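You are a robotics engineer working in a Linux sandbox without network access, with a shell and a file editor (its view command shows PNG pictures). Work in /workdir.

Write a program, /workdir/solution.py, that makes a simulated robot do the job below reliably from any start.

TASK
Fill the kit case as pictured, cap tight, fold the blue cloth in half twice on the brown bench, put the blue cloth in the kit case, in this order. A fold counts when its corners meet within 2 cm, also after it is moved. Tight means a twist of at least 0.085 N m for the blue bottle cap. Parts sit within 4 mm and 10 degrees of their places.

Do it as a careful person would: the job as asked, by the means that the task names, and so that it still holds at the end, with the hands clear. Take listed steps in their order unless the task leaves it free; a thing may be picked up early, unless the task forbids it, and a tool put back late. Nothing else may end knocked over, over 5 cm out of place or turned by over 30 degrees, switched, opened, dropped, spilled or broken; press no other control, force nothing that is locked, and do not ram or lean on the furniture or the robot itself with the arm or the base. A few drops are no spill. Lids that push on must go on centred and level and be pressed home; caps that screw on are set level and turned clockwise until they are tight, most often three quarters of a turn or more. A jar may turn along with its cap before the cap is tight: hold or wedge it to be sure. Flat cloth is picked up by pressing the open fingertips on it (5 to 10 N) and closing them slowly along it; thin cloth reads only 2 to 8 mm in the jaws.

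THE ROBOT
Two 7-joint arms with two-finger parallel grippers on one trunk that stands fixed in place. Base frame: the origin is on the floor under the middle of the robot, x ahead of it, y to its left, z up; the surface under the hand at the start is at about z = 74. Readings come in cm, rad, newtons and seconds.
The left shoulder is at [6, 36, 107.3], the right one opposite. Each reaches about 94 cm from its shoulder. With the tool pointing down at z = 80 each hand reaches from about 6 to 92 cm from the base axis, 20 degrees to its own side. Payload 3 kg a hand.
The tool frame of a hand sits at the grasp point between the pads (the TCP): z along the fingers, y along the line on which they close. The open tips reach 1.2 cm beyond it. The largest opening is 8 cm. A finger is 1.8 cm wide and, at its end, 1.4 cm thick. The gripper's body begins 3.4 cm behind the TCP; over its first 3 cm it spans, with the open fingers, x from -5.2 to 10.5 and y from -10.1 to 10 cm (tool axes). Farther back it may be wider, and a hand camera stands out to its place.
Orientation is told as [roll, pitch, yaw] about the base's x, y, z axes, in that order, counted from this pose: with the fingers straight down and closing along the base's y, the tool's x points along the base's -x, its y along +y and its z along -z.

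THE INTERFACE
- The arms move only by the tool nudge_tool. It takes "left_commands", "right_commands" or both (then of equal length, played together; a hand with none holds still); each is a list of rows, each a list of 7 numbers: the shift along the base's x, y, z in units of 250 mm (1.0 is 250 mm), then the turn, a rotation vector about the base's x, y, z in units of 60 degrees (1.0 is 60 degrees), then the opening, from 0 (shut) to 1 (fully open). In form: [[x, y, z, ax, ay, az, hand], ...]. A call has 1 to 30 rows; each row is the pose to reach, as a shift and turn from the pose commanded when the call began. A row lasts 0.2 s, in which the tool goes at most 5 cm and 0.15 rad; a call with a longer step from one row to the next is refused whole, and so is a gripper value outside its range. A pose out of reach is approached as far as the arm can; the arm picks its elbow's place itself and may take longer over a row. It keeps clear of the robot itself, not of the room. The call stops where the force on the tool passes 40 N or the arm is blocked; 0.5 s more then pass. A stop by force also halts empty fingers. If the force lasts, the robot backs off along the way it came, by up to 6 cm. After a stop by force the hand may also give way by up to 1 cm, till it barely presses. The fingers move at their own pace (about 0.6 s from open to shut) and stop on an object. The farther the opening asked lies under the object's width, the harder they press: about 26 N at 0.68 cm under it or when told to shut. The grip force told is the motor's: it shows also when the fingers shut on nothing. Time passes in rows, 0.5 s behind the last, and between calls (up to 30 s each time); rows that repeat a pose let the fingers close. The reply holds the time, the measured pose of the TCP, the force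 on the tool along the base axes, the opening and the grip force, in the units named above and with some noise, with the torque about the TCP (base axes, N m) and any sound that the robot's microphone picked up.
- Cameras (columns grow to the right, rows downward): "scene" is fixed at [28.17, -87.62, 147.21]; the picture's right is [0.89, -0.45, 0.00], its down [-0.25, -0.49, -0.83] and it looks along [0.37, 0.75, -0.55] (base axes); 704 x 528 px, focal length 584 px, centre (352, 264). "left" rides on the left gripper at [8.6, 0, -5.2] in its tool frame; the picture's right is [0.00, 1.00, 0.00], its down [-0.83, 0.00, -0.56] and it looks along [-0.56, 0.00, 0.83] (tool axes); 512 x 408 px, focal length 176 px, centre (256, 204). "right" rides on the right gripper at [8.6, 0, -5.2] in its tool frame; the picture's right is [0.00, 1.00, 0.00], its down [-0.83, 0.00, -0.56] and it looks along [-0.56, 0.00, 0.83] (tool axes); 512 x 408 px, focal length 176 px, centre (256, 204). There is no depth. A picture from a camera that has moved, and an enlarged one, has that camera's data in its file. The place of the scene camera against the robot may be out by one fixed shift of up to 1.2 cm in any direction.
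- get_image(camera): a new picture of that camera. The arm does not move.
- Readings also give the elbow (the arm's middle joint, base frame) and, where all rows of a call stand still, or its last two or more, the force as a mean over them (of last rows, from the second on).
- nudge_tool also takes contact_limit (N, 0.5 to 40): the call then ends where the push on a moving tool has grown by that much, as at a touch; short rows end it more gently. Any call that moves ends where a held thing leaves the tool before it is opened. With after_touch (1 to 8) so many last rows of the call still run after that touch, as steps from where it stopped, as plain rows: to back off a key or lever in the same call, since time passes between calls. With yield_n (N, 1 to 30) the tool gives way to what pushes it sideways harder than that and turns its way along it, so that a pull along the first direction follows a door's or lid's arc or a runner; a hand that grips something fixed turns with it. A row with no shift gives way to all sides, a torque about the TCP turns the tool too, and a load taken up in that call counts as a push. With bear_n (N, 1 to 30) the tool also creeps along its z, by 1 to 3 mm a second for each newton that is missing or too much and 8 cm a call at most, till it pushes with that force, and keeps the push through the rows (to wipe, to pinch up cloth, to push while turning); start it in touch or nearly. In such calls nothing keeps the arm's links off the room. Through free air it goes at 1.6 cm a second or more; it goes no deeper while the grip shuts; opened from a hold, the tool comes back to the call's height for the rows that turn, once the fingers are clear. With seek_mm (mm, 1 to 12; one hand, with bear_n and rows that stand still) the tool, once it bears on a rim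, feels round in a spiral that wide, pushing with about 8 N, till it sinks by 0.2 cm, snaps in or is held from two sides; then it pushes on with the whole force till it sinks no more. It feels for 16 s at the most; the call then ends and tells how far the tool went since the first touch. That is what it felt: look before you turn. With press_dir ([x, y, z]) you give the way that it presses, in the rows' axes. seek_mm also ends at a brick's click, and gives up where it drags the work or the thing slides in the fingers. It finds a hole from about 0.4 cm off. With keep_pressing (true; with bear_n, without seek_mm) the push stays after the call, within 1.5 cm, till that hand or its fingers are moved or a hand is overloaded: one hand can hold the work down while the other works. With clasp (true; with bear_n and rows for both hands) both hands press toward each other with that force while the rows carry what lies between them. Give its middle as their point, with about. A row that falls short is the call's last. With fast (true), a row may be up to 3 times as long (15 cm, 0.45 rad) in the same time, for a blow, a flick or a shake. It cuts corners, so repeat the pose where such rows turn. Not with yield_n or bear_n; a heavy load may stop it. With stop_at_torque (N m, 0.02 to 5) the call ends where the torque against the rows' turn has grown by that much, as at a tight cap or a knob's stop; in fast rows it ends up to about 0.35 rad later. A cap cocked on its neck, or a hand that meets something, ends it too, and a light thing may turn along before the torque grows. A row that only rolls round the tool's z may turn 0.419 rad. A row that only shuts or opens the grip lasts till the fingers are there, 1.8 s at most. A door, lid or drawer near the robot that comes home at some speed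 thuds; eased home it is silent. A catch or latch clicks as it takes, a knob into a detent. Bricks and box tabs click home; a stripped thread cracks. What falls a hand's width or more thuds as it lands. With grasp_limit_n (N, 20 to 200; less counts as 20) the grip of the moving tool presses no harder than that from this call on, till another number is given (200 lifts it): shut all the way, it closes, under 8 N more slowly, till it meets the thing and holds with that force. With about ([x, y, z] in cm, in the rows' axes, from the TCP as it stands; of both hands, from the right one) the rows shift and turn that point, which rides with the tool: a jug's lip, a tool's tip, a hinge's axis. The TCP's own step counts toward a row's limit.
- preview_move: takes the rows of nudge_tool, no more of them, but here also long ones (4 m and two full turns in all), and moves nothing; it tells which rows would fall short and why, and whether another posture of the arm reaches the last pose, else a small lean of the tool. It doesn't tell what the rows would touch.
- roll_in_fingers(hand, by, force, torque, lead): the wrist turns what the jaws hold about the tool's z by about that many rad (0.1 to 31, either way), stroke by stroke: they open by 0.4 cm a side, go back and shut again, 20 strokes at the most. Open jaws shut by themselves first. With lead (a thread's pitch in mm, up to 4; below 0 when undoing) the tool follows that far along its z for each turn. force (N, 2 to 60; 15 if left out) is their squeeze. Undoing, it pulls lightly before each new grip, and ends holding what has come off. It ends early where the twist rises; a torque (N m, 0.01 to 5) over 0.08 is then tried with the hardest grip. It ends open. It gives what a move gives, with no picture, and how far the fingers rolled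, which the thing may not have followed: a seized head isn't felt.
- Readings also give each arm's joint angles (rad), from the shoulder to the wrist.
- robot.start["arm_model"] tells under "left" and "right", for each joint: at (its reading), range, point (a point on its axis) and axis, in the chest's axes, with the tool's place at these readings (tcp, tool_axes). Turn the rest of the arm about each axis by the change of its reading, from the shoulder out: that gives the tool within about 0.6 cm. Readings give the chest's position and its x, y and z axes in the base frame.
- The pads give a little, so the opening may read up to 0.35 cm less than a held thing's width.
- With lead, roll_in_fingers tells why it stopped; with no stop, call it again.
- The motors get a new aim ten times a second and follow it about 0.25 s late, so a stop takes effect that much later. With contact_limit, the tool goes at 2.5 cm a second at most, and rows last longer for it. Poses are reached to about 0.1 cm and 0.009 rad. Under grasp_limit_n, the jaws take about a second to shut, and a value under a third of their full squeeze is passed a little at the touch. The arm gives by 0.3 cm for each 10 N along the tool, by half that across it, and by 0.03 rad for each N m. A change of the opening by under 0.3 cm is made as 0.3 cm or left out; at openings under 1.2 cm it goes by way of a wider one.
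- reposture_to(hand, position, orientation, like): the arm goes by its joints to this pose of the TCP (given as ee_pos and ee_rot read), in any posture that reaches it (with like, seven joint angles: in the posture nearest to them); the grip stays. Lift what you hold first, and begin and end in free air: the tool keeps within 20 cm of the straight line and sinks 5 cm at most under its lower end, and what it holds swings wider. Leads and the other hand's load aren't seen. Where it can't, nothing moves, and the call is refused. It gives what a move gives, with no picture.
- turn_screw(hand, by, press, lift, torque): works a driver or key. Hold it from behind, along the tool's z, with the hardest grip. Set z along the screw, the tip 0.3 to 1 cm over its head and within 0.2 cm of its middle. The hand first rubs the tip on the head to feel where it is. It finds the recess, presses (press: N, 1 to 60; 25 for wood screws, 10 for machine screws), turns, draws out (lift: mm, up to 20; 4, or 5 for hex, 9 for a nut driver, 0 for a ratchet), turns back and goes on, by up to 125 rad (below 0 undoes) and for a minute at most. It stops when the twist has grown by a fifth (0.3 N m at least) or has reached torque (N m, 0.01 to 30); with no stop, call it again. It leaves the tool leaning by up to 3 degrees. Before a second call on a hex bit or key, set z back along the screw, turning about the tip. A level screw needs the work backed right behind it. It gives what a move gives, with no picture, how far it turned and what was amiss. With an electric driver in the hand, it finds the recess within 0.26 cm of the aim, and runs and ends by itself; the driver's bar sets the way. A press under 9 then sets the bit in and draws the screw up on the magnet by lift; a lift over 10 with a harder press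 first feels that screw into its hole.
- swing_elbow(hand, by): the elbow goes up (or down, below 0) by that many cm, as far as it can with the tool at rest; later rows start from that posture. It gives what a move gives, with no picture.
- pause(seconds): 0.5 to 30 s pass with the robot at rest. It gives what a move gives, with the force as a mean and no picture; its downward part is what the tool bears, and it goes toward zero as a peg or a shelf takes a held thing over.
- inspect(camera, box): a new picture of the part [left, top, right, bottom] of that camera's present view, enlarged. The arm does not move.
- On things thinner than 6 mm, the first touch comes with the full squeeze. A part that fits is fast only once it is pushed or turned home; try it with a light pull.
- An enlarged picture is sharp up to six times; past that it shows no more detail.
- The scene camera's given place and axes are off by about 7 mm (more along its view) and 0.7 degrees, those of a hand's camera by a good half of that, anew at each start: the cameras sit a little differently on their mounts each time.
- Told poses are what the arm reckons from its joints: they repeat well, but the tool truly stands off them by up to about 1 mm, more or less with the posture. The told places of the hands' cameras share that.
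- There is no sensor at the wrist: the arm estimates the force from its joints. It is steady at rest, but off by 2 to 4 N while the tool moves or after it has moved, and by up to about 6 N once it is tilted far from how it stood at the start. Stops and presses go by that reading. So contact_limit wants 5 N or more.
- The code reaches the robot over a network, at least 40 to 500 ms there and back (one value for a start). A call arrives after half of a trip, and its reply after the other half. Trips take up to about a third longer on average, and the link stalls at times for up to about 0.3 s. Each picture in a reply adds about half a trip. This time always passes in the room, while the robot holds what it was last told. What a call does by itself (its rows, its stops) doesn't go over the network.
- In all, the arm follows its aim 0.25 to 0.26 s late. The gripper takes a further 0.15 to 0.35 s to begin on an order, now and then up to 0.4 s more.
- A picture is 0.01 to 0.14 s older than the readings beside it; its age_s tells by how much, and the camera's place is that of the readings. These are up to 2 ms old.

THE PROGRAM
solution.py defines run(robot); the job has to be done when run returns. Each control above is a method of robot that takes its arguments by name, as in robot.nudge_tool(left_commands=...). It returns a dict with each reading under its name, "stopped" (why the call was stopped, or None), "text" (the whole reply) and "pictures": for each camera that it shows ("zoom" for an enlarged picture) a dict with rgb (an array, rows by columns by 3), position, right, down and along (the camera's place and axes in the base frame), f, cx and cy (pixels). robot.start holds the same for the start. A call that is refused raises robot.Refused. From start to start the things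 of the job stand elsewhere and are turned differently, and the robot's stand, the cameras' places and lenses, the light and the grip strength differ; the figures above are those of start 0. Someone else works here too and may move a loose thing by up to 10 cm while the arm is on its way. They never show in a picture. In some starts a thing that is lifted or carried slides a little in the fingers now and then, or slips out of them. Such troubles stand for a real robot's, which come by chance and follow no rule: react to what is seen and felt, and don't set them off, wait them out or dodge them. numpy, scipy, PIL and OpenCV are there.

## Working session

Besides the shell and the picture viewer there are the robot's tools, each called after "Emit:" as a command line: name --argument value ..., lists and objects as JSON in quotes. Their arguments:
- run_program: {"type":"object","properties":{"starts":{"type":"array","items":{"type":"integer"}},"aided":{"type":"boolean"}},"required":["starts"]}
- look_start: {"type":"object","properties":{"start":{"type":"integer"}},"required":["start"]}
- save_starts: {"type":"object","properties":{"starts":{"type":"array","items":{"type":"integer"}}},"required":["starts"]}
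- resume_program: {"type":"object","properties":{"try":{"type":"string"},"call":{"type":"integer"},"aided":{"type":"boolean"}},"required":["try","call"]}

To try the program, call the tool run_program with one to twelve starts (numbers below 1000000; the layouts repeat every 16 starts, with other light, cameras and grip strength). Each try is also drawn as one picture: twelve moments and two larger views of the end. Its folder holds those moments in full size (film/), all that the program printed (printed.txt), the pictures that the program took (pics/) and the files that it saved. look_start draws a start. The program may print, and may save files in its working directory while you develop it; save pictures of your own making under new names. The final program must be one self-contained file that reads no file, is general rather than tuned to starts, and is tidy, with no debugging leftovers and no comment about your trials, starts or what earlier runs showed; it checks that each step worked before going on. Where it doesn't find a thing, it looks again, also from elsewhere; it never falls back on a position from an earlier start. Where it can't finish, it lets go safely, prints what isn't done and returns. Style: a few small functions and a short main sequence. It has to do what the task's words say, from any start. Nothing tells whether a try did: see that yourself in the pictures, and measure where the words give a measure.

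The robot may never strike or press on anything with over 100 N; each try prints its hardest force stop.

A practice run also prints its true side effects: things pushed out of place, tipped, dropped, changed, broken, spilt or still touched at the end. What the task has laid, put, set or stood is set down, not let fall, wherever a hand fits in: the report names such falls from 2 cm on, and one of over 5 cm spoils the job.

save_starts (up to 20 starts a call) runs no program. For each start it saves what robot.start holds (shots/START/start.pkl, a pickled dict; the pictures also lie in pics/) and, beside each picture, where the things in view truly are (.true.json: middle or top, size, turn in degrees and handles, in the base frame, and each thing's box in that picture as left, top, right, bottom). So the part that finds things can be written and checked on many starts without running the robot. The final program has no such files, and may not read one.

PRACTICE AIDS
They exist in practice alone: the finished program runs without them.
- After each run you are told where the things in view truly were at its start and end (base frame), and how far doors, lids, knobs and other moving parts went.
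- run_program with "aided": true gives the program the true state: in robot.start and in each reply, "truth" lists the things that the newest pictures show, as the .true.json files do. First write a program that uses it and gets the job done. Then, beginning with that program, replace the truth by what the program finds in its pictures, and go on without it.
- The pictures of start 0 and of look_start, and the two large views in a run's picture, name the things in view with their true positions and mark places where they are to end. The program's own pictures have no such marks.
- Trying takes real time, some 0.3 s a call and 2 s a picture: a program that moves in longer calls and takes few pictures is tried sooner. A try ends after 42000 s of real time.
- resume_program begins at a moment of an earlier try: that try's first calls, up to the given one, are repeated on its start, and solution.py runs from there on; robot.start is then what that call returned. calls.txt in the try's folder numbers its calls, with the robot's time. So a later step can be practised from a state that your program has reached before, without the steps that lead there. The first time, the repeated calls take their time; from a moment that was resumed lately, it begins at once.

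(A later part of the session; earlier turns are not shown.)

```bash
cd /workdir; ls; ls src dev; wc -l src/*; cat src/e_cloth.py
```

```text
__pycache__
dev
pics
runs
shots
solution.py
src
start0
tmp
dev:
b.sh
c.sh
c1.sh
c2.sh
col.py
d.py
d2.py
dbc.py
dbg.py
e1.py
e10.py
e11.py
e12.py
e13.py
e14.py
e15.py
e2.py
e3.py
e4.py
e5.py
e6.py
e7.py
e8.py
e9.py
e_cloth_v1.py
e_cloth_v2.py
e_cloth_v3.py
e_cloth_v4.py
e_cloth_v5.py
e_cloth_v6.py
e_cloth_v7.py
e_cloth_v8.py
e_cloth_v9.py
e_head.py
f.sh
f1.py
f2.py
f3.py
f4.py
f5.py
f6.py
fallback_100.py
film.py
full.py
g1.py
g2.py
grid.py
h0.py
h1.py
h10.py
h11.py
h12.py
h13.py
h14.py
h15.py
h16.py
h17.py
h2.py
h3.py
h4.py
h5.py
h6.py
h7.py
h8.py
h9.py
j.sh
k.sh
kit.py
l.sh
l2.sh
l8.py
last.py
lastn.py
lib0.py
logs.sh
m.py
mk.py
multi.py
n1.py
n2.py
n3.py
n4.py
n5.py
o1.py
o2.py
o3.py
o4.py
o5.py
o6.py
o7.py
off.py
p1.py
pk.py
pp.py
ps.py
r.py
r.sh
r1.py
sh.py
sheet.py
side.py
sub.py
t.sh
t1.py
t2.py
t3.py
t4.py
t5.py
t_m.py
t_pk.py
t_pk2.py
t_w.py
t_w2.py
ta.py
table.py
tr.sh
u.py
u.sh
u1.py
v.py
vis.py
vs.py
w1.py
w2.py
w3.py
w4.py
w5.py
w6.py
z.py

src:
a_head.py
b_see.py
c_rig.py
d_kit.py
e_cloth.py
z_main.py
  107 src/a_head.py
  222 src/b_see.py
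  143 src/c_rig.py
  450 src/d_kit.py
  294 src/e_cloth.py
   29 src/z_main.py
 1245 total


# ---------------------------------------------------------------- the cloth

CLOTH, BUNDLE, COMPARTMENT = 30.3, (15.8, 15.8), 20.7  # sides of the spread cloth, the folded one and its place in the case
# span: the jaws' opening; sweep: how far the outer finger travels; depth: how deep they press;
# height: where the edge lies; thickest: the most that a clean pinch reads.
Pinch = namedtuple("Pinch", "span sweep depth height thickest")
SINGLE, DOUBLE, FOURFOLD = Pinch(4.5, 0, 0.2, 0.1, 0.3), Pinch(5, 5, 0.12, 0.3, 0.7), Pinch(8, 8, 0.35, 0.8, 0.85)

P = dict(skew=-4.6, ahead=4.05, side=0, more=0.95, s3=5.6, d=9.4, t3=-0.5, asides=(4, 3.2, 4.6), blind=0, ease=0.06, slant=10)
def HOOK(*a): pass
def STAGE(*a): pass


def area(rim):
    return cv2.contourArea(np.float32(rim[:, :2]))


def cloth_rim(bench, view, height):
    """Points along the cloth's outline in this view, taken to lie at this height over the bench."""
    mask = cv2.morphologyEx(np.uint8(view.masks["blue"] & (view.warm < -0.25)), cv2.MORPH_OPEN, np.ones((3, 3)))
    contours = cv2.findContours(mask, cv2.RETR_EXTERNAL, cv2.CHAIN_APPROX_NONE)[0]
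    rims = [view.point(contour[:, 0] + 0.5, BENCH + height) for contour in contours]
    rims = [rim for rim in rims if area(rim) > 20 and rim[:, 0].mean() > bench.foam.place[0] - 30]
    if not rims:
        raise Slipped("the cloth is not in sight")
    return max(rims, key=area)


def corner(rim, angle):
    """Where the outermost edges meet at the corner that points along way(angle)."""
    depth = rim @ way(angle)
    near = rim[depth > depth.max() - 3]
    return at(sum(way(a) * (near @ way(a)).max() for a in (angle - 45, angle + 45)), BENCH)


def edge(rim, near, inward):
    """Where a finger that comes along this line first meets the cloth."""
    met = rim[abs((rim - near) @ np.cross(Z, inward)) < 1.3]
    if not len(met):
        raise Slipped("the cloth is not where it was")
    return near + inward * ((met - near) @ inward).min()


Patch = namedtuple("Patch", "middle yaw size rim view")


def survey_cloth(bench, near, size, height):
    """Look straight down on the cloth, which should be of about this size; gives the rectangle around it."""
    rig, z = bench.rig, 82 + 0.8 * max(size)
    rig.choose("right")
    for shift in (0 * X, 0 * X, 0 * X, 12 * Y, 10 * X, -12 * Y, 0 * X):
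        rig.travel("right", within_reach("right", at(near + shift + (9 - (z - BENCH) / 4) * X, z)), 0, 8)
        with suppress(Slipped):
            view = rig.look("right")
            rim = cloth_rim(bench, view, height)
            middle, _, angle = cv2.minAreaRect(np.float32(rim[:, :2]))
            yaw, moved, near = (angle + 45) % 90 - 45, gap(middle, near + shift), at(middle, BENCH)
            sides = np.array([np.ptp(rim @ way(yaw + a)) for a in (0, 90)])
            if moved < 2.5 and abs(sides - size).max() < 3.5:
                return Patch(near, yaw, sides, rim, view)
    raise Failed("the cloth does not lie as it should")


def tips(point, height, rotation, opening=0):
    """The waypoint that has the fingertips at this height over the point."""
    return at(point, BENCH + height) - TIP * rotation.apply(Z), rotation, opening


def touch(rig, hand, point, rotation, opening):
    """Set the fingertips down lightly on the cloth that lies at this point; gives the tool's height."""
    rig.move({hand: [(point + height * Z, rotation, opening) for height in (7.5, 6.5)]})
    rig.go(hand, point + 2 * Z, contact_limit=10)
    rig.go(hand, point + 0.7 * Z, step=0.1, contact_limit=5)
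    if rig.pose(hand)[0][2] > point[2] + 2.2 or gap(rig.pose(hand)[0], point) > 0.7:
        raise Slipped("the fingers cannot get at the cloth")
    return rig.pose(hand)[0][2]


def pinch(rig, hand, outside, inward, rotation, style):
    """Gather the edge between a finger that stands outside it and one that presses on the cloth; gives where they meet."""
    meeting, opening = outside + style.sweep * inward, style.span
    z = touch(rig, hand, outside + style.span / 2 * inward, rotation, style.span)
    STAGE(rig, hand, style, meeting)
    for ease in np.arange(0, 0.2, 0.025):
        closing = [(at(meeting + w * (0.5 - style.sweep / style.span) * inward, z - style.depth + ease), rotation, w)
                   for w in np.linspace(opening, 0, 2 + int(2 * opening))]
        if not rig.move({hand: closing}, hold=3, contact_limit=min(14 + 40 * style.depth, 25)):
            break
        opening = rig.width(hand)
    STAGE(rig, hand, style, meeting)
    rig.go(hand, at(meeting, z + 0.3), rotation, 0, hold=2)
    STAGE(rig, hand, style, meeting)
    return meeting


def unjam(rig, hand):
    """Let a kink that holds the jaws apart spring up, and shut them a little higher."""
    rig.go(hand, opening=rig.width(hand) + 0.5)
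    rig.go(hand, rig.aim[hand][0] + 0.35 * Z)
    rig.go(hand, opening=0)


def unroll(rig, hand, pin, outward, rotation):
    """Let go of a pinched edge and brush it out flat."""
    rig.go(hand, *tips(pin + 2.25 * outward, 1.5, rotation, 4), rows=4, hold=2)
    rig.move({hand: [tips(pin + beyond * outward, height, rotation, 4) for beyond, height in ((4.25, 1.2), (4.25, 4), (0, 11))]}, step=1.2)


def catch(bench, hand, near, aim, inward, rotation, style):
    """Look closely at the cloth and pinch it where aim(rim) says; gives the pinched point."""
    rig = bench.rig
    for _ in range(4):
        rig.travel(hand, within_reach(hand, at(near + 2 * inward, 86)), bearing(rotation.apply(-X)), style.span)
        outside = aim(cloth_rim(bench, rig.look(hand, near, 9), style.height))
        if gap(outside, near) > 3.5:
            raise Slipped("the cloth is not where it was")
        pin = pinch(rig, hand, outside, inward, rotation, style)
        if style != SINGLE and rig.width(hand) > style.thickest:
            unjam(rig, hand)
        if 0.16 < rig.width(hand) <= style.thickest:
            return pin
        rig.go(hand, *tips(pin - 0.5 * inward, 1.3, pitch(inward, -12) * rotation), rows=4)
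        unroll(rig, hand, pin - 0.5 * inward, -inward, rotation)
    raise Slipped("the fingers do not catch the cloth")


def keep_cloth(rig, *hands):
    if min(map(rig.width, hands)) < 0.08:
        raise Slipped("the cloth is not in the fingers")


def find_flat_cloth(bench):
    """Find the spread cloth, and slide it away from the robot if its near corners are out of the hands' reach."""
    rig, near = bench.rig, bench.foam.place + (-8, 30, 0)
    for _ in range(3):
        cloth = survey_cloth(bench, near, (CLOTH, CLOTH), 0.1)
        if all(gap(corner(cloth.rim, cloth.yaw + 135 * k), shoulder(hand)) > 29 for hand, k in SIDE.items()):
            return cloth
        near, point = cloth.middle + 8 * X, cloth.middle + 11 * way(cloth.yaw)
        rig.travel("right", at(point, HOVER), cloth.yaw)
        rig.go("right", at(point + 8 * X, touch(rig, "right", point, facing(cloth.yaw), 8) - 0.1), step=0.5, contact_limit=20)
    raise Failed("the cloth is out of reach")


def lead(rig, half, points, opening=0, **options):
    """Lead both hands, this far to either side, through (middle, height, yaw, lean) points."""
    rig.move({hand: [tips(middle + k * half * way(yaw + 90), height, pitch(way(yaw), lean) * facing(yaw - 90 * k), opening)
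                     for middle, height, yaw, lean in points] for hand, k in SIDE.items()}, **options)
    if not opening:
        keep_cloth(rig, *SIDE)


def lay_edge(rig, half, place, yaw):
    """Draw the held edge toward the robot, down to this place, and let it unroll."""
    def stages(*points):
        return [(place + ahead * way(yaw), height, yaw, lean) for ahead, height, lean in points]

    lead(rig, half, stages((4, 4.5, 15), (1.5, 2.8, 20), (0, 1.5, 20)), step=1.5)
    lead(rig, half, stages((-2.75, 1.7, 10)), 5, rows=4, hold=2)
    lead(rig, half, stages((-5.5, 1, 0), (-5.5, 5, 0), (-3, 14, 0)), 5, step=1.5)


def lay_lower_half(bench, half, start, yaw):
    """Let the held cloth hang free and lay its lower half down; gives that half's corners, or spreads the cloth out again."""
    rig, drop = bench.rig, CLOTH - 3
    foot = at((max(bench.foam.place[0] - 22, 30), bench.foam.place[1] + 30.5), BENCH)
    aims = [foot + k * CLOTH / 2 * Y for k in SIDE.values()]

    def stages(*points):
        return [(foot + ahead * X, height, 0, lean) for ahead, height, lean in points]

    lead(rig, half, [(start, 15, yaw, 0), (start, drop + 3, yaw, 0), *stages((-3, drop + 3, 0))], step=2.5, hold=6)
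    lead(rig, half, stages((0, drop, 0), (9, drop - 4, 0), (22, drop - 17, 0), (14, 8, 10)), step=2)
    with suppress(Slipped):
        ends = [corner(cloth_rim(bench, rig.look(hand, aim, 9), 0.1), 135 * SIDE[hand]) for hand, aim in zip(SIDE, aims)]
        HOOK(rig, ends, foot, half)
        if gap(*ends) > CLOTH - 0.6 and max(map(gap, ends, aims)) < 3:
            return ends
    lead(rig, half, stages((10, 15, 0), (10, drop + 3, 0), (24, drop + 3, 0)), step=2.5, hold=6)
    lead(rig, half, stages((24, drop + 1, 0), (16, drop - 4, 0), (4, 8, 10)), step=2)
    lay_edge(rig, half, foot - 3 * X, 0)
    raise Slipped("the cloth does not lie flat")


def fold_toward_robot(bench):
    """Lift the cloth by its near corners, lay its lower half down and draw the upper half back over it."""
    rig, cloth = bench.rig, find_flat_cloth(bench)
    u, v, pins = way(cloth.yaw), way(cloth.yaw + 90), []
    for hand, k in reversed(SIDE.items()):
        def aim(rim):
            return corner(rim, cloth.yaw + 135 * k) - 0.5 * u - 2.5 * k * v
        pins.append(catch(bench, hand, aim(cloth.rim), aim, u, pitch(u, -0.4) * facing(cloth.yaw - 90 * k), SINGLE))
    half = gap(*pins) / 2
    lead(rig, half, [(sum(pins) / 2, 3, cloth.yaw, 0)], step=2.5)
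    ends = lay_lower_half(bench, half, sum(pins) / 2 + 8 * u, cloth.yaw)
    yaw = bearing(ends[0] - ends[1]) - 90 + P['skew']
    lay_edge(rig, half, sum(ends) / 2 + P['ahead'] * way(yaw), yaw)
    return sum(ends) / 2 + CLOTH / 4 * way(yaw)


def near_corners(bench, cloth):
    """The two corners toward the robot, left one first, each seen from straight above."""
    ends = []
    for angle in (cloth.yaw + 135, cloth.yaw - 135):
        rough = corner(cloth.rim, angle)
        bench.rig.travel("left", at(rough + LENS[0] * way(cloth.yaw), 86), cloth.yaw, 8)
        ends.append(corner(cloth_rim(bench, bench.rig.look("left", rough - 3 * way(angle), 9), 0.3), angle))
    return ends


def turn_over(rig, pin, hinge, v):
    """Swing the pinched edge up over the hinge, draw it taut along v as it comes down, and let it unroll."""
    rotation, radius = facing(bearing(v) - 90), gap(pin, hinge) - 0.5
    end = hinge + (radius + P['more']) * v

    def stage(point, height, lean):
        return tips(point, height, pitch(v, lean) * rotation)

    rig.move({"left": [stage(hinge - radius * way(angle)[0] * v, 0.45 + radius * way(angle)[1], lean)
                       for angle, lean in ((15, -10), (30, -25), (50, -35), (70, -35), (90, -30))]}, step=1.5)
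    keep_cloth(rig, "left")
    rig.move({"left": [stage(end - short * v, height, lean) for short, height, lean in
                       ((9, 9.5, -15), (6.5, 8, 0), (4, 5.5, 10), (2, 3.5, 15), (0.5, 2.5, 15), (0, 1.3, 12))]}, step=1.5)
    unroll(rig, "left", end, v, rotation)


def fold_leftward(bench, middle):
    """Take both layers at the right end and turn them over onto the left end."""
    rig, cloth = bench.rig, survey_cloth(bench, middle, (CLOTH / 2, CLOTH), 0.3)
    rig.choose("left")
    ends = near_corners(bench, cloth)
    v = unit(ends[0] - ends[1])
    u = np.cross(v, Z)
    hinge, near = sum(ends) / 2 + 8 * u, ends[1] + 8 * u
    pin = catch(bench, "left", near, lambda rim: edge(rim, near, v) - 0.4 * v, v, pitch(v, -1.5) * facing(bearing(u)), DOUBLE)
    turn_over(rig, pin, hinge, v)
    return smooth(bench, hinge + CLOTH / 4 * v)


def smooth(bench, middle):
    """Pat the bundle's loose corners down; gives its middle."""
    bundle = survey_cloth(bench, middle, BUNDLE, 0.5)
    point = corner(bundle.rim, bundle.yaw + 135) - 2.8 * way(bundle.yaw + 135)
    bench.rig.move({"right": [tips(point, height, facing(0), 1.5) for height in (7, 5, 4, 3, 2, 1.5)]})
    bench.rig.go("right", *tips(point, 0.35, facing(0), 1.5), step=0.2, hold=2, contact_limit=8)
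    return bundle.middle


def shortfall(bundle):
    """How far the top layer's loose edge lies short of the layers under it, as told by its shadow."""
    tip, backs = at(corner(bundle.rim, bundle.yaw + 135), bundle.rim[0, 2]), np.arange(3, -0.5, -0.04)
    lines = tip + np.outer(np.arange(1, 2.6, 0.04), way(bundle.yaw))[:, None] - np.outer(backs, way(bundle.yaw + 90))
    shade = cv2.blur(np.log(bundle.view.sample(bundle.view.light, lines)), (3, 9))
    return np.median(((abs(shade[:, 5:] - shade[:, :-5]) > 0.06) * backs[5:]).max(1))


def even_out(bench, home):
    """Spread the fingers on the stowed bundle till its top layer covers the others; gives the bundle."""
    rig, bundle = bench.rig, survey_cloth(bench, home, BUNDLE, 0.9)
    for k, aside in enumerate(P['asides']):
        yaw = bundle.yaw - P['slant']
        u, v = way(yaw), way(yaw + 90)
        if shortfall(bundle) < 0.5 and k >= P['blind']:
            break
        point = edge(bundle.rim, at(bundle.middle - aside * u, FLOOR), v) + 4.2 * v
        z = touch(rig, "right", point, facing(yaw), 4)
        rig.go("right", at(point + 1.25 * v, z + P['ease']), opening=6.5, rows=8, hold=3)
        bundle = survey_cloth(bench, home, BUNDLE, 0.9)
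    return bundle


def stow(bench, middle):
    """Take the bundle at its last crease, trail its loose edges over the rim and lay it on the case's floor."""
    bench.measure_case()
    rig, yaw, bundle = bench.rig, bench.foam.yaw, survey_cloth(bench, middle, BUNDLE, 0.5)
    u, v, taken = way(bundle.yaw), way(bundle.yaw + 90), facing(bundle.yaw)
    near = corner(bundle.rim, bundle.yaw + 135) + P["s3"] * u - CLOTH / 2 * v
    near = edge(bundle.rim, near, -v) - (P['d'] + FOURFOLD.span) * v
    pin = catch(bench, "right", near, lambda rim: near, v, pitch(v, P["t3"]) * taken, FOURFOLD)
    home, trail = bench.foam.place - 13.35 * way(yaw), way(yaw + 90)
    end = home + spin(Z, yaw - bundle.yaw).apply(pin - bundle.middle) - 2.2 * trail

    def over(behind, height, lean, opening=0):
        return tips(end + behind * trail, height, pitch(trail, lean) * facing(yaw), opening)

    rig.move({"right": [tips(pin, 3, taken), tips(pin + 2.5 * v, 11.5, taken), over(16.5, 11.5, 0)]}, step=1.5)
    keep_cloth(rig, "right")
    rig.move({"right": [over(12.5, 6, 0), over(5, 5, 0), over(1, 3, 12), over(0, 2.4, 12)]}, step=1.2)
    rig.go("right", *over(-3, 2.4, 12, 7), rows=4, hold=2)
    rig.go("right", *over(-3, 12, 0, 7), step=1.5)
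    if box_gap(even_out(bench, home).rim, home, yaw, *[COMPARTMENT / 2] * 3).max() > 1:
        raise Failed("the cloth hangs over the case's rim")
```

```bash
cd /workdir; cat src/a_head.py src/b_see.py src/c_rig.py
```

```text
"""Fill the care kit case, fold the blue cloth twice and lay it in the case.

Lengths are in cm and angles in degrees, in the base frame, unless a name says otherwise.
"""
from collections import namedtuple
from contextlib import suppress
from itertools import product

import cv2
import numpy as np
from scipy.optimize import least_squares
from scipy.spatial.distance import cdist
from scipy.spatial.transform import Rotation

X, Y, Z = np.eye(3)
SIDE = {"left": 1, "right": -1}
BENCH, FLOOR, RIM = 74.0, 74.4, 77.0  # heights of the bench top and of the case's floor and rim
TIP = 1.2                             # fingertips beyond the tool point
HOVER = 89.0                          # tool height for close looks and for travel


class Failed(Exception):
    """A step could not be done."""


class Slipped(Failed):
    """A step went wrong in a way that a new attempt can mend."""


# ---------------------------------------------------------------- geometry

def unit(v):
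    return v / np.linalg.norm(v)


def at(p, z):
    return np.array([p[0], p[1], z], float)


def gap(p, q):
    return np.hypot(p[0] - q[0], p[1] - q[1])


def way(angle):
    return np.array([np.cos(np.radians(angle)), np.sin(np.radians(angle)), 0.0])


def bearing(v):
    return np.degrees(np.arctan2(v[1], v[0]))


def spin(axis, angle):
    return Rotation.from_rotvec(np.radians(angle) * axis)


def facing(yaw):
    """Fingers straight down, the camera looking along way(yaw), the jaws closing across it."""
    return spin(Z, yaw) * spin(Y, 180)


def pitch(direction, angle):
    """The turn that tips what is upright toward this direction."""
    return spin(np.cross(Z, direction), angle)


def shoulder(hand):
    return np.array([6.0, 36.0 * SIDE[hand], 0.0])


def azimuth(hand, p):
    return bearing(p - shoulder(hand))


def within_reach(hand, p):
    """The nearest point that is neither too near the shoulder nor too far from it."""
    away = at(p, 0) - shoulder(hand)
    return at(shoulder(hand) + unit(away) * np.clip(np.linalg.norm(away), 32, 82), p[2])


def lathe(*rings):
    """Points on a round body, given as (height, radius) pairs."""
    return np.array([z * Z + r * way(a) for z, r in rings for a in range(0, 360, 10)])


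def block(dx, dy, low, high):
    return np.array([(x, y, z) for x in (-dx, dx) for y in (-dy, dy) for z in (low, high)])


# grip: height of the tool point over the foot; shape: the piece of the thing that has the colour.
Thing = namedtuple("Thing", "width height grip colour shape")
THINGS = {
    "bottle": Thing(3.4, 7.2, 4.4, "white", lathe((4.65, 1.78), (5.05, 1.75), (7.25, 0.92))),
    "cap": Thing(2.45, 1.6, 1.45, "navy", lathe((0.0, 1.21), (1.55, 1.26))),
    "pot": Thing(3.9, 4.3, 4.05, "red", lathe((0.1, 1.99), (3.7, 2.0), (4.3, 1.8))),
    "lid": Thing(4.0, 1.0, 1.4, "white", lathe((0.15, 2.06), (1.02, 2.07))),
    "brush": Thing(1.25, 9.4, 6.5, "black", lathe((7.05, 0.59), (8.7, 0.74), (9.25, 0.58))),
    "foam": Thing(6.0, 2.8, None, "slate", block(2.95, 10.28, 0.4, 2.8)),
}
# Colours along the axis, as (colour, heights), that tell which way a fallen part points.
TAILS = {"bottle": (("white", (0.4, 0.8)), ("blue", (1.8, 2.5, 3.2, 3.9))),
         "brush": (("orange", (0.6, 1.5, 2.5, 3.5, 4.5, 5.2)),)}
# Half circles that show from the side: (height, radius, 0 for the near half or 180 for the far one, colour within).
EDGES = {"bottle": ((0.1, 1.7, 0, "white"), (1.77, 1.72, 0, "blue"), (4.55, 1.72, 0, "white")),
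         "cap": ((0.03, 1.22, 0, "navy"), (1.62, 1.22, 180, "navy")),
         "pot": ((0.05, 1.95, 0, "red"), (3.55, 1.95, 0, "red"), (4.37, 1.7, 0, "red"), (4.33, 1.75, 180, "red")),
         "lid": ((0.0, 2.0, 0, "white"), (1.03, 2.0, 180, "white")),
         "brush": ((0.0, 0.5, 0, "orange"), (6.0, 0.57, 0, "black"), (7.2, 0.6, 0, "black"), (9.4, 0.55, 180, "black"))}


# ---------------------------------------------------------------- seeing

RAYS = np.array([way(a)[:2] for a in range(0, 360, 15)]).T


def neutral(rgb):
    """What grey looks like to this camera: the gripper's body if it shows, else as reckoned from the bench's brown."""
    body = np.log(np.median(rgb[-20:-4, 150:360], (0, 1)) + 2)
    tones = np.log(cv2.blur(np.float32(rgb[:255, 96:416]), (5, 5)) + 2).reshape(-1, 3)
    tones = tones[(tones @ (1, 0, -1) > 0.2) & (abs(tones @ (1, -2, 1) + 0.05) < 0.13)]
    warm = tones @ (1, 0, -1)
    reckoned = np.median(tones[abs(warm - np.percentile(warm, 75)) < 0.08], 0) + (0.28, 0.51, 0.76) if len(warm) > 999 else body
    return np.exp(body if np.ptp(body - reckoned) < 0.06 else reckoned)


class View:
    """One picture with its camera; colours are taken relative to grey."""

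    def __init__(self, picture, grey, mount):
        self.f, self.centre = picture["f"], np.array([picture["cx"], picture["cy"]])
        self.told = np.array(picture["position"]), np.array([picture[k] for k in ("right", "down", "along")])
        self.remount(mount)
        rgb = (cv2.GaussianBlur(np.float32(picture["rgb"]), (0, 0), 0.9) + 2) / grey
        red, green, blue = np.moveaxis(np.log(rgb), 2, 0)
        self.warm, self.purple = red - blue, red + blue - 2 * green
        self.brown = (self.warm > 0.3) & (abs(self.purple) < 0.13)
        self.light = rgb[..., 1] / (np.median(rgb[self.brown, 1]) if self.brown.mean() > 0.05 else 0.55)
        self.tone = np.log(self.light) + 0.5j * self.warm
        self.masks = self.classify()

    def remount(self, mount):
        """Apply a correction (shift, then turn in degrees) given in the camera's own axes."""
        self.eye = self.told[0] + mount[:3] @ self.told[1]
        self.axes = Rotation.from_rotvec(np.radians(mount[3:])).as_matrix() @ self.told[1]

    def pixel(self, points):
        local = (points - self.eye) @ self.axes.T
        return self.centre + self.f * local[..., :2] / np.maximum(local[..., 2:], 1e-3)

    def point(self, pixels, z):
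        ray = (pixels - self.centre) / self.f @ self.axes[:2] + self.axes[2]
        return self.eye + ray * (z - self.eye[2]) / np.minimum(ray[..., 2:], -1e-3)

    def sample(self, layer, points):
        """The layer's values at these points; nan outside the picture."""
        u, v = np.moveaxis(np.floor(self.pixel(points)).astype(int), -1, 0)
        inside = (u >= 0) & (v >= 0) & (u < layer.shape[1]) & (v < layer.shape[0])
        return np.where(inside, layer[v * inside, u * inside], np.nan)

    def classify(self):
        warm, purple, light = self.warm, self.purple, self.light
        return {"white": (warm > -0.2) & (warm < 0.27) & (light > 0.9) & (purple < 0.07),
                "black": (warm > -0.3) & (warm < 0.22) & (light < 1.15),
                "slate": (warm > -0.25) & (warm + 0.2 * light < 0.21),
                "navy": (warm < -0.05) & (purple > 0.04) & (light < 1.1),
                "blue": (warm < -0.15) & (purple > -0.3),
                "pale": (warm > -0.25) & (warm < np.where(light > 1.4, 0.45, 0.25)),
                "wood": warm > 0.35,
                "orange": (warm > 0.64) & (purple < 0.15),
                "red": (warm > 0.05) & ((purple > 0.22) | (purple > 0.07) & (light > 1.3))}

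    def outlines(self, colour):
        """The convex outline of each patch of this colour, as evenly spaced pixels."""
        size = 3 + 2 * int((0.3 if colour == "slate" else 0.1) * self.f / (self.eye[2] - BENCH))
        disc = cv2.getStructuringElement(cv2.MORPH_ELLIPSE, (size, size))
        mask = np.uint8(self.masks[colour])
        mask = cv2.morphologyEx(mask, cv2.MORPH_CLOSE if colour == "red" else cv2.MORPH_OPEN, disc)
        for contour in cv2.findContours(mask, cv2.RETR_LIST, cv2.CHAIN_APPROX_SIMPLE)[0]:
            if cv2.contourArea(contour, oriented=True) < -15:
                hull = cv2.convexHull(contour)[:, 0] + 0.5
                run = np.cumsum(np.linalg.norm(hull - np.roll(hull, 1, 0), axis=1))
                even = np.linspace(0, run[-1], 80, endpoint=False)
                yield np.stack([np.interp(even, run, c, period=run[-1]) for c in hull.T], 1)

    def grain(self, points):
        """The size of a pixel at these points, in cm."""
        return (points.mean(0) - self.eye) @ self.axes[2] / self.f

    def excess(self, outline, points):
        """How far the outline reaches beyond the points' silhouette, in each direction."""
        return ((outline @ RAYS).max(0) - (self.pixel(points) @ RAYS).max(0)) * self.grain(points)

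    def misfit(self, outline, points):
        """How far each point of the outline lies outside the points' silhouette."""
        pixels = self.pixel(points)
        hull = pixels[cv2.convexHull(np.float32(pixels), returnPoints=False)[:, 0]]
        normals = (np.roll(hull, -1, 0) - hull) @ [[0, -1], [1, 0]]
        normals /= np.linalg.norm(normals, axis=1, keepdims=True) + 1e-12
        return (outline @ normals.T - (hull * normals).sum(1)).max(1) * self.grain(points)


# place: the middle of the foot, on the surface; yaw: for a lying part, the way from its foot to its top.
Sighting = namedtuple("Sighting", "error place yaw lying view outline")


def posed(points, place, yaw, lying=False):
    if lying:
        points = spin(Y, 90).apply(points) + points[:, 0].max() * Z
    return spin(Z, yaw).apply(points) + place


def fit(view, name, outline, level=BENCH, heading=None):
    """The pose that best explains the outline: upright, or lying along the heading."""
    shape, lying, yaw = THINGS[name].shape, heading is not None, heading or 0
    middle = posed(shape, level * Z, yaw, lying).mean(0)
    flat = view.point(outline, middle[2])
    start = at((flat.min(0) + flat.max(0)) / 2 - middle, level)
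    if abs(view.excess(outline, posed(shape, start, yaw, lying)).mean()) > 0.15 * THINGS[name].width + 0.2:
        return None
    best = least_squares(lambda p: np.r_[view.misfit(outline, posed(shape, at(p, level), yaw + p[2], lying)),
                                         p[2] * (1 if name in TAILS else 0.002)], at(start, 0), loss="soft_l1", f_scale=0.05)
    return Sighting(np.percentile(abs(best.fun), 70), at(best.x, level), yaw + best.x[2], lying, view, outline)


def headings(view, name, outline, level):
    """The ways in which a fallen part with this outline may point."""
    if name not in TAILS:
        return range(0, 360, 60)
    shape, ways = THINGS[name].shape, np.array([way(a) for a in range(0, 360, 2)])
    head = view.point(outline.mean(0), level + shape[:, 0].max())
    votes = np.mean([np.mean([view.sample(view.masks[colour], head + (z - shape[:, 2].mean()) * ways) == 1 for z in heights], 0)
                     for colour, heights in TAILS[name]], 0)
    return [bearing(ways[votes > 0.7].sum(0))] if votes.max() > 0.7 else []


def plausible(name, seen):
    """Does the outline fit, has it bench or cloth around it, and is a blue label there only on the bottle?"""
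    view, thing = seen.view, THINGS[name]
    distance = np.linalg.norm(seen.place - view.eye)
    if seen.error > 0.06 + 0.004 * distance + 0.04 * thing.shape[:, 1].max() or distance > 65:
        return False
    middle = seen.outline.mean(0)
    if name == "brush" and view.sample(view.masks["black"], view.point(middle, BENCH)) != 1:
        return False
    if name == "foam" or seen.lying and name in TAILS:
        return True
    if seen.place[2] > BENCH and name not in TAILS:
        return seen.error < 0.04 + 0.002 * distance
    label = view.sample(view.masks["blue"], seen.place + lathe((2, 1.6), (3, 1.6))) == 1
    spokes = seen.outline - middle
    ring = view.point(seen.outline + spokes * (0.1 + 2.5 / np.linalg.norm(spokes, axis=1, keepdims=True)), BENCH)
    ground = view.sample(view.brown | (view.warm < -0.3) & (view.purple < 0.12), ring) == 1
    return ground.mean() > 0.45 and label.mean() > 0.1 if name == "bottle" else ground.mean() > 0.7


def sightings(view, name, level=BENCH):
    """For each patch that may be the thing, its likeliest pose."""
    for outline in view.outlines(THINGS[name].colour):
        fits = [fit(view, name, outline, level)]
        if name in TAILS or name != "foam" and not (fits[0] and fits[0].error < 0.04):
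            fits += [fit(view, name, outline, level, heading) for heading in headings(view, name, outline, level)]
        fits = [seen for seen in fits if seen and plausible(name, seen)]
        if fits:
            yield min(fits, key=lambda seen: seen.error + 0.03 * seen.lying)


def upside_down(name, seen):
    """Upright, the cap and the lid show a plain top and the pot shows its pale polish."""
    view, thing = seen.view, THINGS[name]
    rings = [np.median(view.sample(view.light, seen.place + lathe((thing.height, k * thing.width)))) for k in (0.1, 0.3, 0.4, 0.45)]
    return not seen.lying and name not in TAILS and (min(rings) > 0.75 * max(rings)) == (name == "pot")


def spot(view, name, near=None, level=BENCH):
    """The best sighting of the thing in this view, or None."""
    return min(sightings(view, name, level), default=None,
               key=lambda seen: seen.error + (0 if near is None else 0.02 * gap(seen.place, near)))


def lattice(a, b):
    return np.array([i * a + j * b for i in range(-6, 7) for j in range(-6, 7)])


def match(view, edges, pivot, offsets, tilts=(0,)):
    """Of these offsets of a body's foot from the pivot, and tilts about it toward the camera, where its edges show best."""
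    toward, scores = bearing(view.eye - pivot), np.zeros((len(tilts), len(offsets)))
    for score, tilt in zip(scores, tilts):
        turn = pitch(way(toward), tilt)
        for height, radius, side, colour in edges:
            spokes = turn.apply([way(toward + side + a) for a in range(-72, 73, 8)])
            arcs = pivot + turn.apply(offsets + height * Z)[:, None] + radius * spokes
            step = sum(np.sign(d) * view.sample(view.tone, arcs + d * spokes) for d in (-0.1, -0.06, -0.02, 0.02, 0.06, 0.1)) / 3
            within, beyond = (view.sample(view.masks[colour], arcs + d * spokes) == 1 if colour else 1 for d in (-0.2, 0.2))
            score += (np.nan_to_num(np.tanh(2 * abs(step))) * (0.3 + 0.7 * within) + 0.3 * (within > beyond)).mean(1) / len(edges)
        score -= min(abs(tilt), 15) / 300
    i, j = np.unravel_index(scores.argmax(), scores.shape)
    return offsets[j], tilts[i], scores.max()


def see_seat(view, edges, place):
    """Where the upright thing with these edges stands near the place, and how clearly it shows."""
    for step in (0.08, 0.015):
        offset, _, score = match(view, edges, place, lattice(step * X, step * Y))
        place = place + offset
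    return place, score


def see_held(view, name, grip, foot):
    """Where the foot of the held part is, and how far the part has swung in the fingers toward the camera."""
    toward, edges, most = unit(at(view.eye - grip, 0)), EDGES[name], 10 if name == "brush" else 45
    offset, tilt, _ = match(view, edges, grip, foot - grip - np.outer(np.arange(-0.5, 3.5, 0.08), Z), range(-most, most + 1))
    offset, tilt, score = match(view, edges, grip, offset + lattice(0.02 * Z, 0.025 * np.cross(Z, toward)), tilt + np.linspace(-2, 2, 13))
    if score < 0.3:
        return foot, None
    seen = grip + pitch(toward, tilt).apply(offset)
    return view.point(view.pixel(seen), foot[2]) if abs(seen[2] - foot[2]) < 0.3 else seen, tilt


def solve_mount(name, seen):
    """The camera correction that makes several sightings of one thing agree, and what misfit is left."""
    def residuals(p):
        mount, place, yaw, stretch, blur = p[:6], at(p[6:8], BENCH), p[8], p[9:11], p[11]
        points = posed(THINGS[name].shape * (1 + at(stretch, 0)), place, yaw)
        for s in seen:
            s.view.remount(mount)
        misfits = [s.view.misfit(s.outline, points) + blur * s.view.grain(points) for s in seen]
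        return np.r_[np.concatenate(misfits), 0.08 * mount, yaw / 100, 2 * stretch]
    start = np.r_[np.zeros(6), seen[0].place[:2], seen[0].yaw, np.zeros(3)]
    best = least_squares(residuals, start, loss="soft_l1", f_scale=0.03)
    return best.x[:6], np.percentile(abs(best.fun), 85)


# ---------------------------------------------------------------- the robot

LENS, LENS_AXES = (8.6, 0, -5.2), np.array([(0, 1, 0), (-0.83, 0, -0.56), (-0.56, 0, 0.83)])  # hand camera, in tool axes


class Rig:
    """Moves the hands to poses in the base frame and takes pictures with their cameras."""

    def __init__(self, robot):
        self.robot, self.state = robot, robot.start
        self.aim = {hand: (*self.pose(hand), 8.0) for hand in SIDE}
        self.sounds = ""
        self.mount = {hand: np.zeros(6) for hand in SIDE}
        self.grey = {hand: neutral(robot.start["pictures"][hand]["rgb"]) for hand in SIDE}

    def pose(self, hand):
        turn = Rotation.from_euler("xyz", self.state[hand + "_ee_rot"]) * facing(0)
        return np.array(self.state[hand + "_ee_pos"]), turn

    def yaw(self, hand):
        """The hand's yaw, within the turn that its wrist has."""
        least = azimuth(hand, self.aim[hand][0]) - 135
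        return least + (bearing(self.aim[hand][1].apply(Y)) - 90 - least) % 360

    def width(self, hand):
        return self.state[hand + "_width"]

    def sync(self, hand):
        """Take the measured pose as the commanded one; true while the hand presses on nothing."""
        self.aim[hand] = (*self.pose(hand), self.aim[hand][2])

    def move(self, paths, step=4.5, turn=0.14, rows=1, hold=0, **options):
        """Lead each hand through its (position, rotation, opening) points; None keeps a value. Tells of a stop."""
        tracks = {hand: [self.aim[hand]] for hand in paths}
        for points in zip(*paths.values()):
            legs = [(t[-1], [a if b is None else b for a, b in zip(t[-1], point)])
                    for t, point in zip(tracks.values(), points)]
            count = int(np.ceil(max(max(rows, np.linalg.norm(b[0] - a[0]) / step, (b[1] * a[1].inv()).magnitude() / turn)
                                    for a, b in legs)))
            for track, (a, b) in zip(tracks.values(), legs):
                swing = (b[1] * a[1].inv()).as_rotvec()
                track += [(a[0] + k * (b[0] - a[0]), Rotation.from_rotvec(k * swing) * a[1], a[2] + k * (b[2] - a[2]))
                          for k in np.arange(1, count + 1) / count]
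        tracks = {hand: track[1:] + track[-1:] * hold for hand, track in tracks.items()}
        for first in range(0, max(map(len, tracks.values())), 30):
            stopped = self.play({hand: track[first:first + 30] for hand, track in tracks.items()}, options)
            if stopped:
                return stopped
        return ""

    def play(self, tracks, options):
        commands = {}
        for hand, track in tracks.items():
            origin, turned, _ = self.aim[hand]
            commands[hand + "_commands"] = [
                np.r_[(p - origin) / 25, (r * turned.inv()).as_rotvec() * 3 / np.pi, np.clip(o / 8, 0, 1)].tolist()
                for p, r, o in track]
            self.aim[hand] = track[-1]
        self.state = self.robot.nudge_tool(**commands, **options)
        self.sounds += "".join(line for line in self.state["text"].splitlines() if line.startswith("heard"))
        short = "out of reach" in self.state["text"] and any(np.linalg.norm(self.pose(h)[0] - self.aim[h][0]) > 0.7 for h in tracks)
        if self.state["stopped"] or "out of reach" in self.state["text"]:
            for hand in tracks:
                self.sync(hand)
        return self.state["stopped"] or ("out of reach" if short else "")

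    def go(self, hand, position=None, rotation=None, opening=None, **options):
        return self.move({hand: [(position, rotation, opening)]}, **options)

    def travel(self, hand, position, yaw, opening=None):
        """Through free air: up first, then across, then down."""
        self.sync(hand)
        start = self.aim[hand][0]
        high = max(start[2], position[2])
        self.move({hand: [(at(start, max(start[2], min(high, HOVER))), None, None),
                          (within_reach(hand, at((start + position) / 2, high)), facing((self.yaw(hand) + yaw) / 2), None),
                          (at(position, max(position[2], min(high, HOVER + 4))), facing(yaw), opening),
                          (position, None, None)]}, step=3.5)

    def settle(self, hand, position, rotation):
        """Take out what the last move left of the way to this pose."""
        for _ in range(4):
            self.sync(hand)
            error = self.aim[hand][0] - position + 4 * (self.aim[hand][1].apply(Z) - rotation.apply(Z))
            if np.linalg.norm(error) < 0.035 or self.go(hand, position, rotation, step=1):
                break

    def withdraw(self):
        """Open the fingers a little and lift both hands clear."""
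        for hand in SIDE:
            self.sync(hand)
            position = self.aim[hand][0]
            if position[2] < HOVER:
                self.go(hand, opening=min(8, self.width(hand) + 1.5))
                self.go(hand, at(position, HOVER), step=2)

    def wandered(self, hand):
        return abs(self.state[hand + "_joint angles"][2]) > 0.5

    def choose(self, hand):
        """Leave the bench to this hand."""
        for each in SIDE:
            if each != hand or self.wandered(each):
                self.park(each)

    def park(self, hand):
        """Take the hand out of the other's way, and bring its elbow back up if it has wandered."""
        rest = at(shoulder(hand) + 38 * X + 23 * SIDE[hand] * Y, 100)
        if gap(rest, self.aim[hand][0]) > 1:
            self.travel(hand, rest, 0, 8)
        if self.wandered(hand):
            turn = np.radians(azimuth(hand, rest))
            with suppress(self.robot.Refused):
                self.state = self.robot.reposture_to(hand=hand, position=rest.tolist(), orientation=[0, 0, 0],
                                                     like=[turn, -0.2, 0, 2.5, 0, 0.85, turn])
            self.sync(hand)

    def look(self, hand, target=None, half=7.0):
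        """An enlarged picture: around the target, or else of all that lies short of the fingers."""
        box = [96, 0, 416, 255]
        if target is not None:
            position, rotation = self.pose(hand)
            ray = LENS_AXES @ (rotation.inv().apply(target - position) - LENS) - self.mount[hand][:3]
            u, v, w = self.robot.start["pictures"][hand]["f"] * at(ray, half) / max(ray[2], 5)
            w = np.clip(w, 43, 255)
            u, v = np.clip(256 + u, w, 512 - w), np.clip(204 + v, 0.797 * w, 408 - 0.797 * w)
            box = [int(u - w), int(v - 0.797 * w), int(u + w), int(v + 0.797 * w)]
        return View(self.robot.inspect(camera=hand, box=box)["pictures"]["zoom"], self.grey[hand], self.mount[hand])

    def calibrate(self, hand, name, place, stations):
        """Find how the hand's camera really sits by looking at one thing from stations (yaw, ahead, height)."""
        seen = []
        for yaw, ahead, z in stations:
            yaw = max(yaw, azimuth(hand, place) - 100)
            self.travel(hand, within_reach(hand, at(place + ahead * way(yaw), z)), yaw, 8)
            seen.append(spot(self.look(hand, None if name == "foam" else place + 2 * Z), name, place))
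        seen = [s for s in seen if s and not s.lying]
        mount, misfit = solve_mount(name, seen) if len(seen) > 2 else (None, np.inf)
        if misfit < 0.15:
            self.mount[hand] = mount
        return misfit < 0.15 and len(seen) > 3
```

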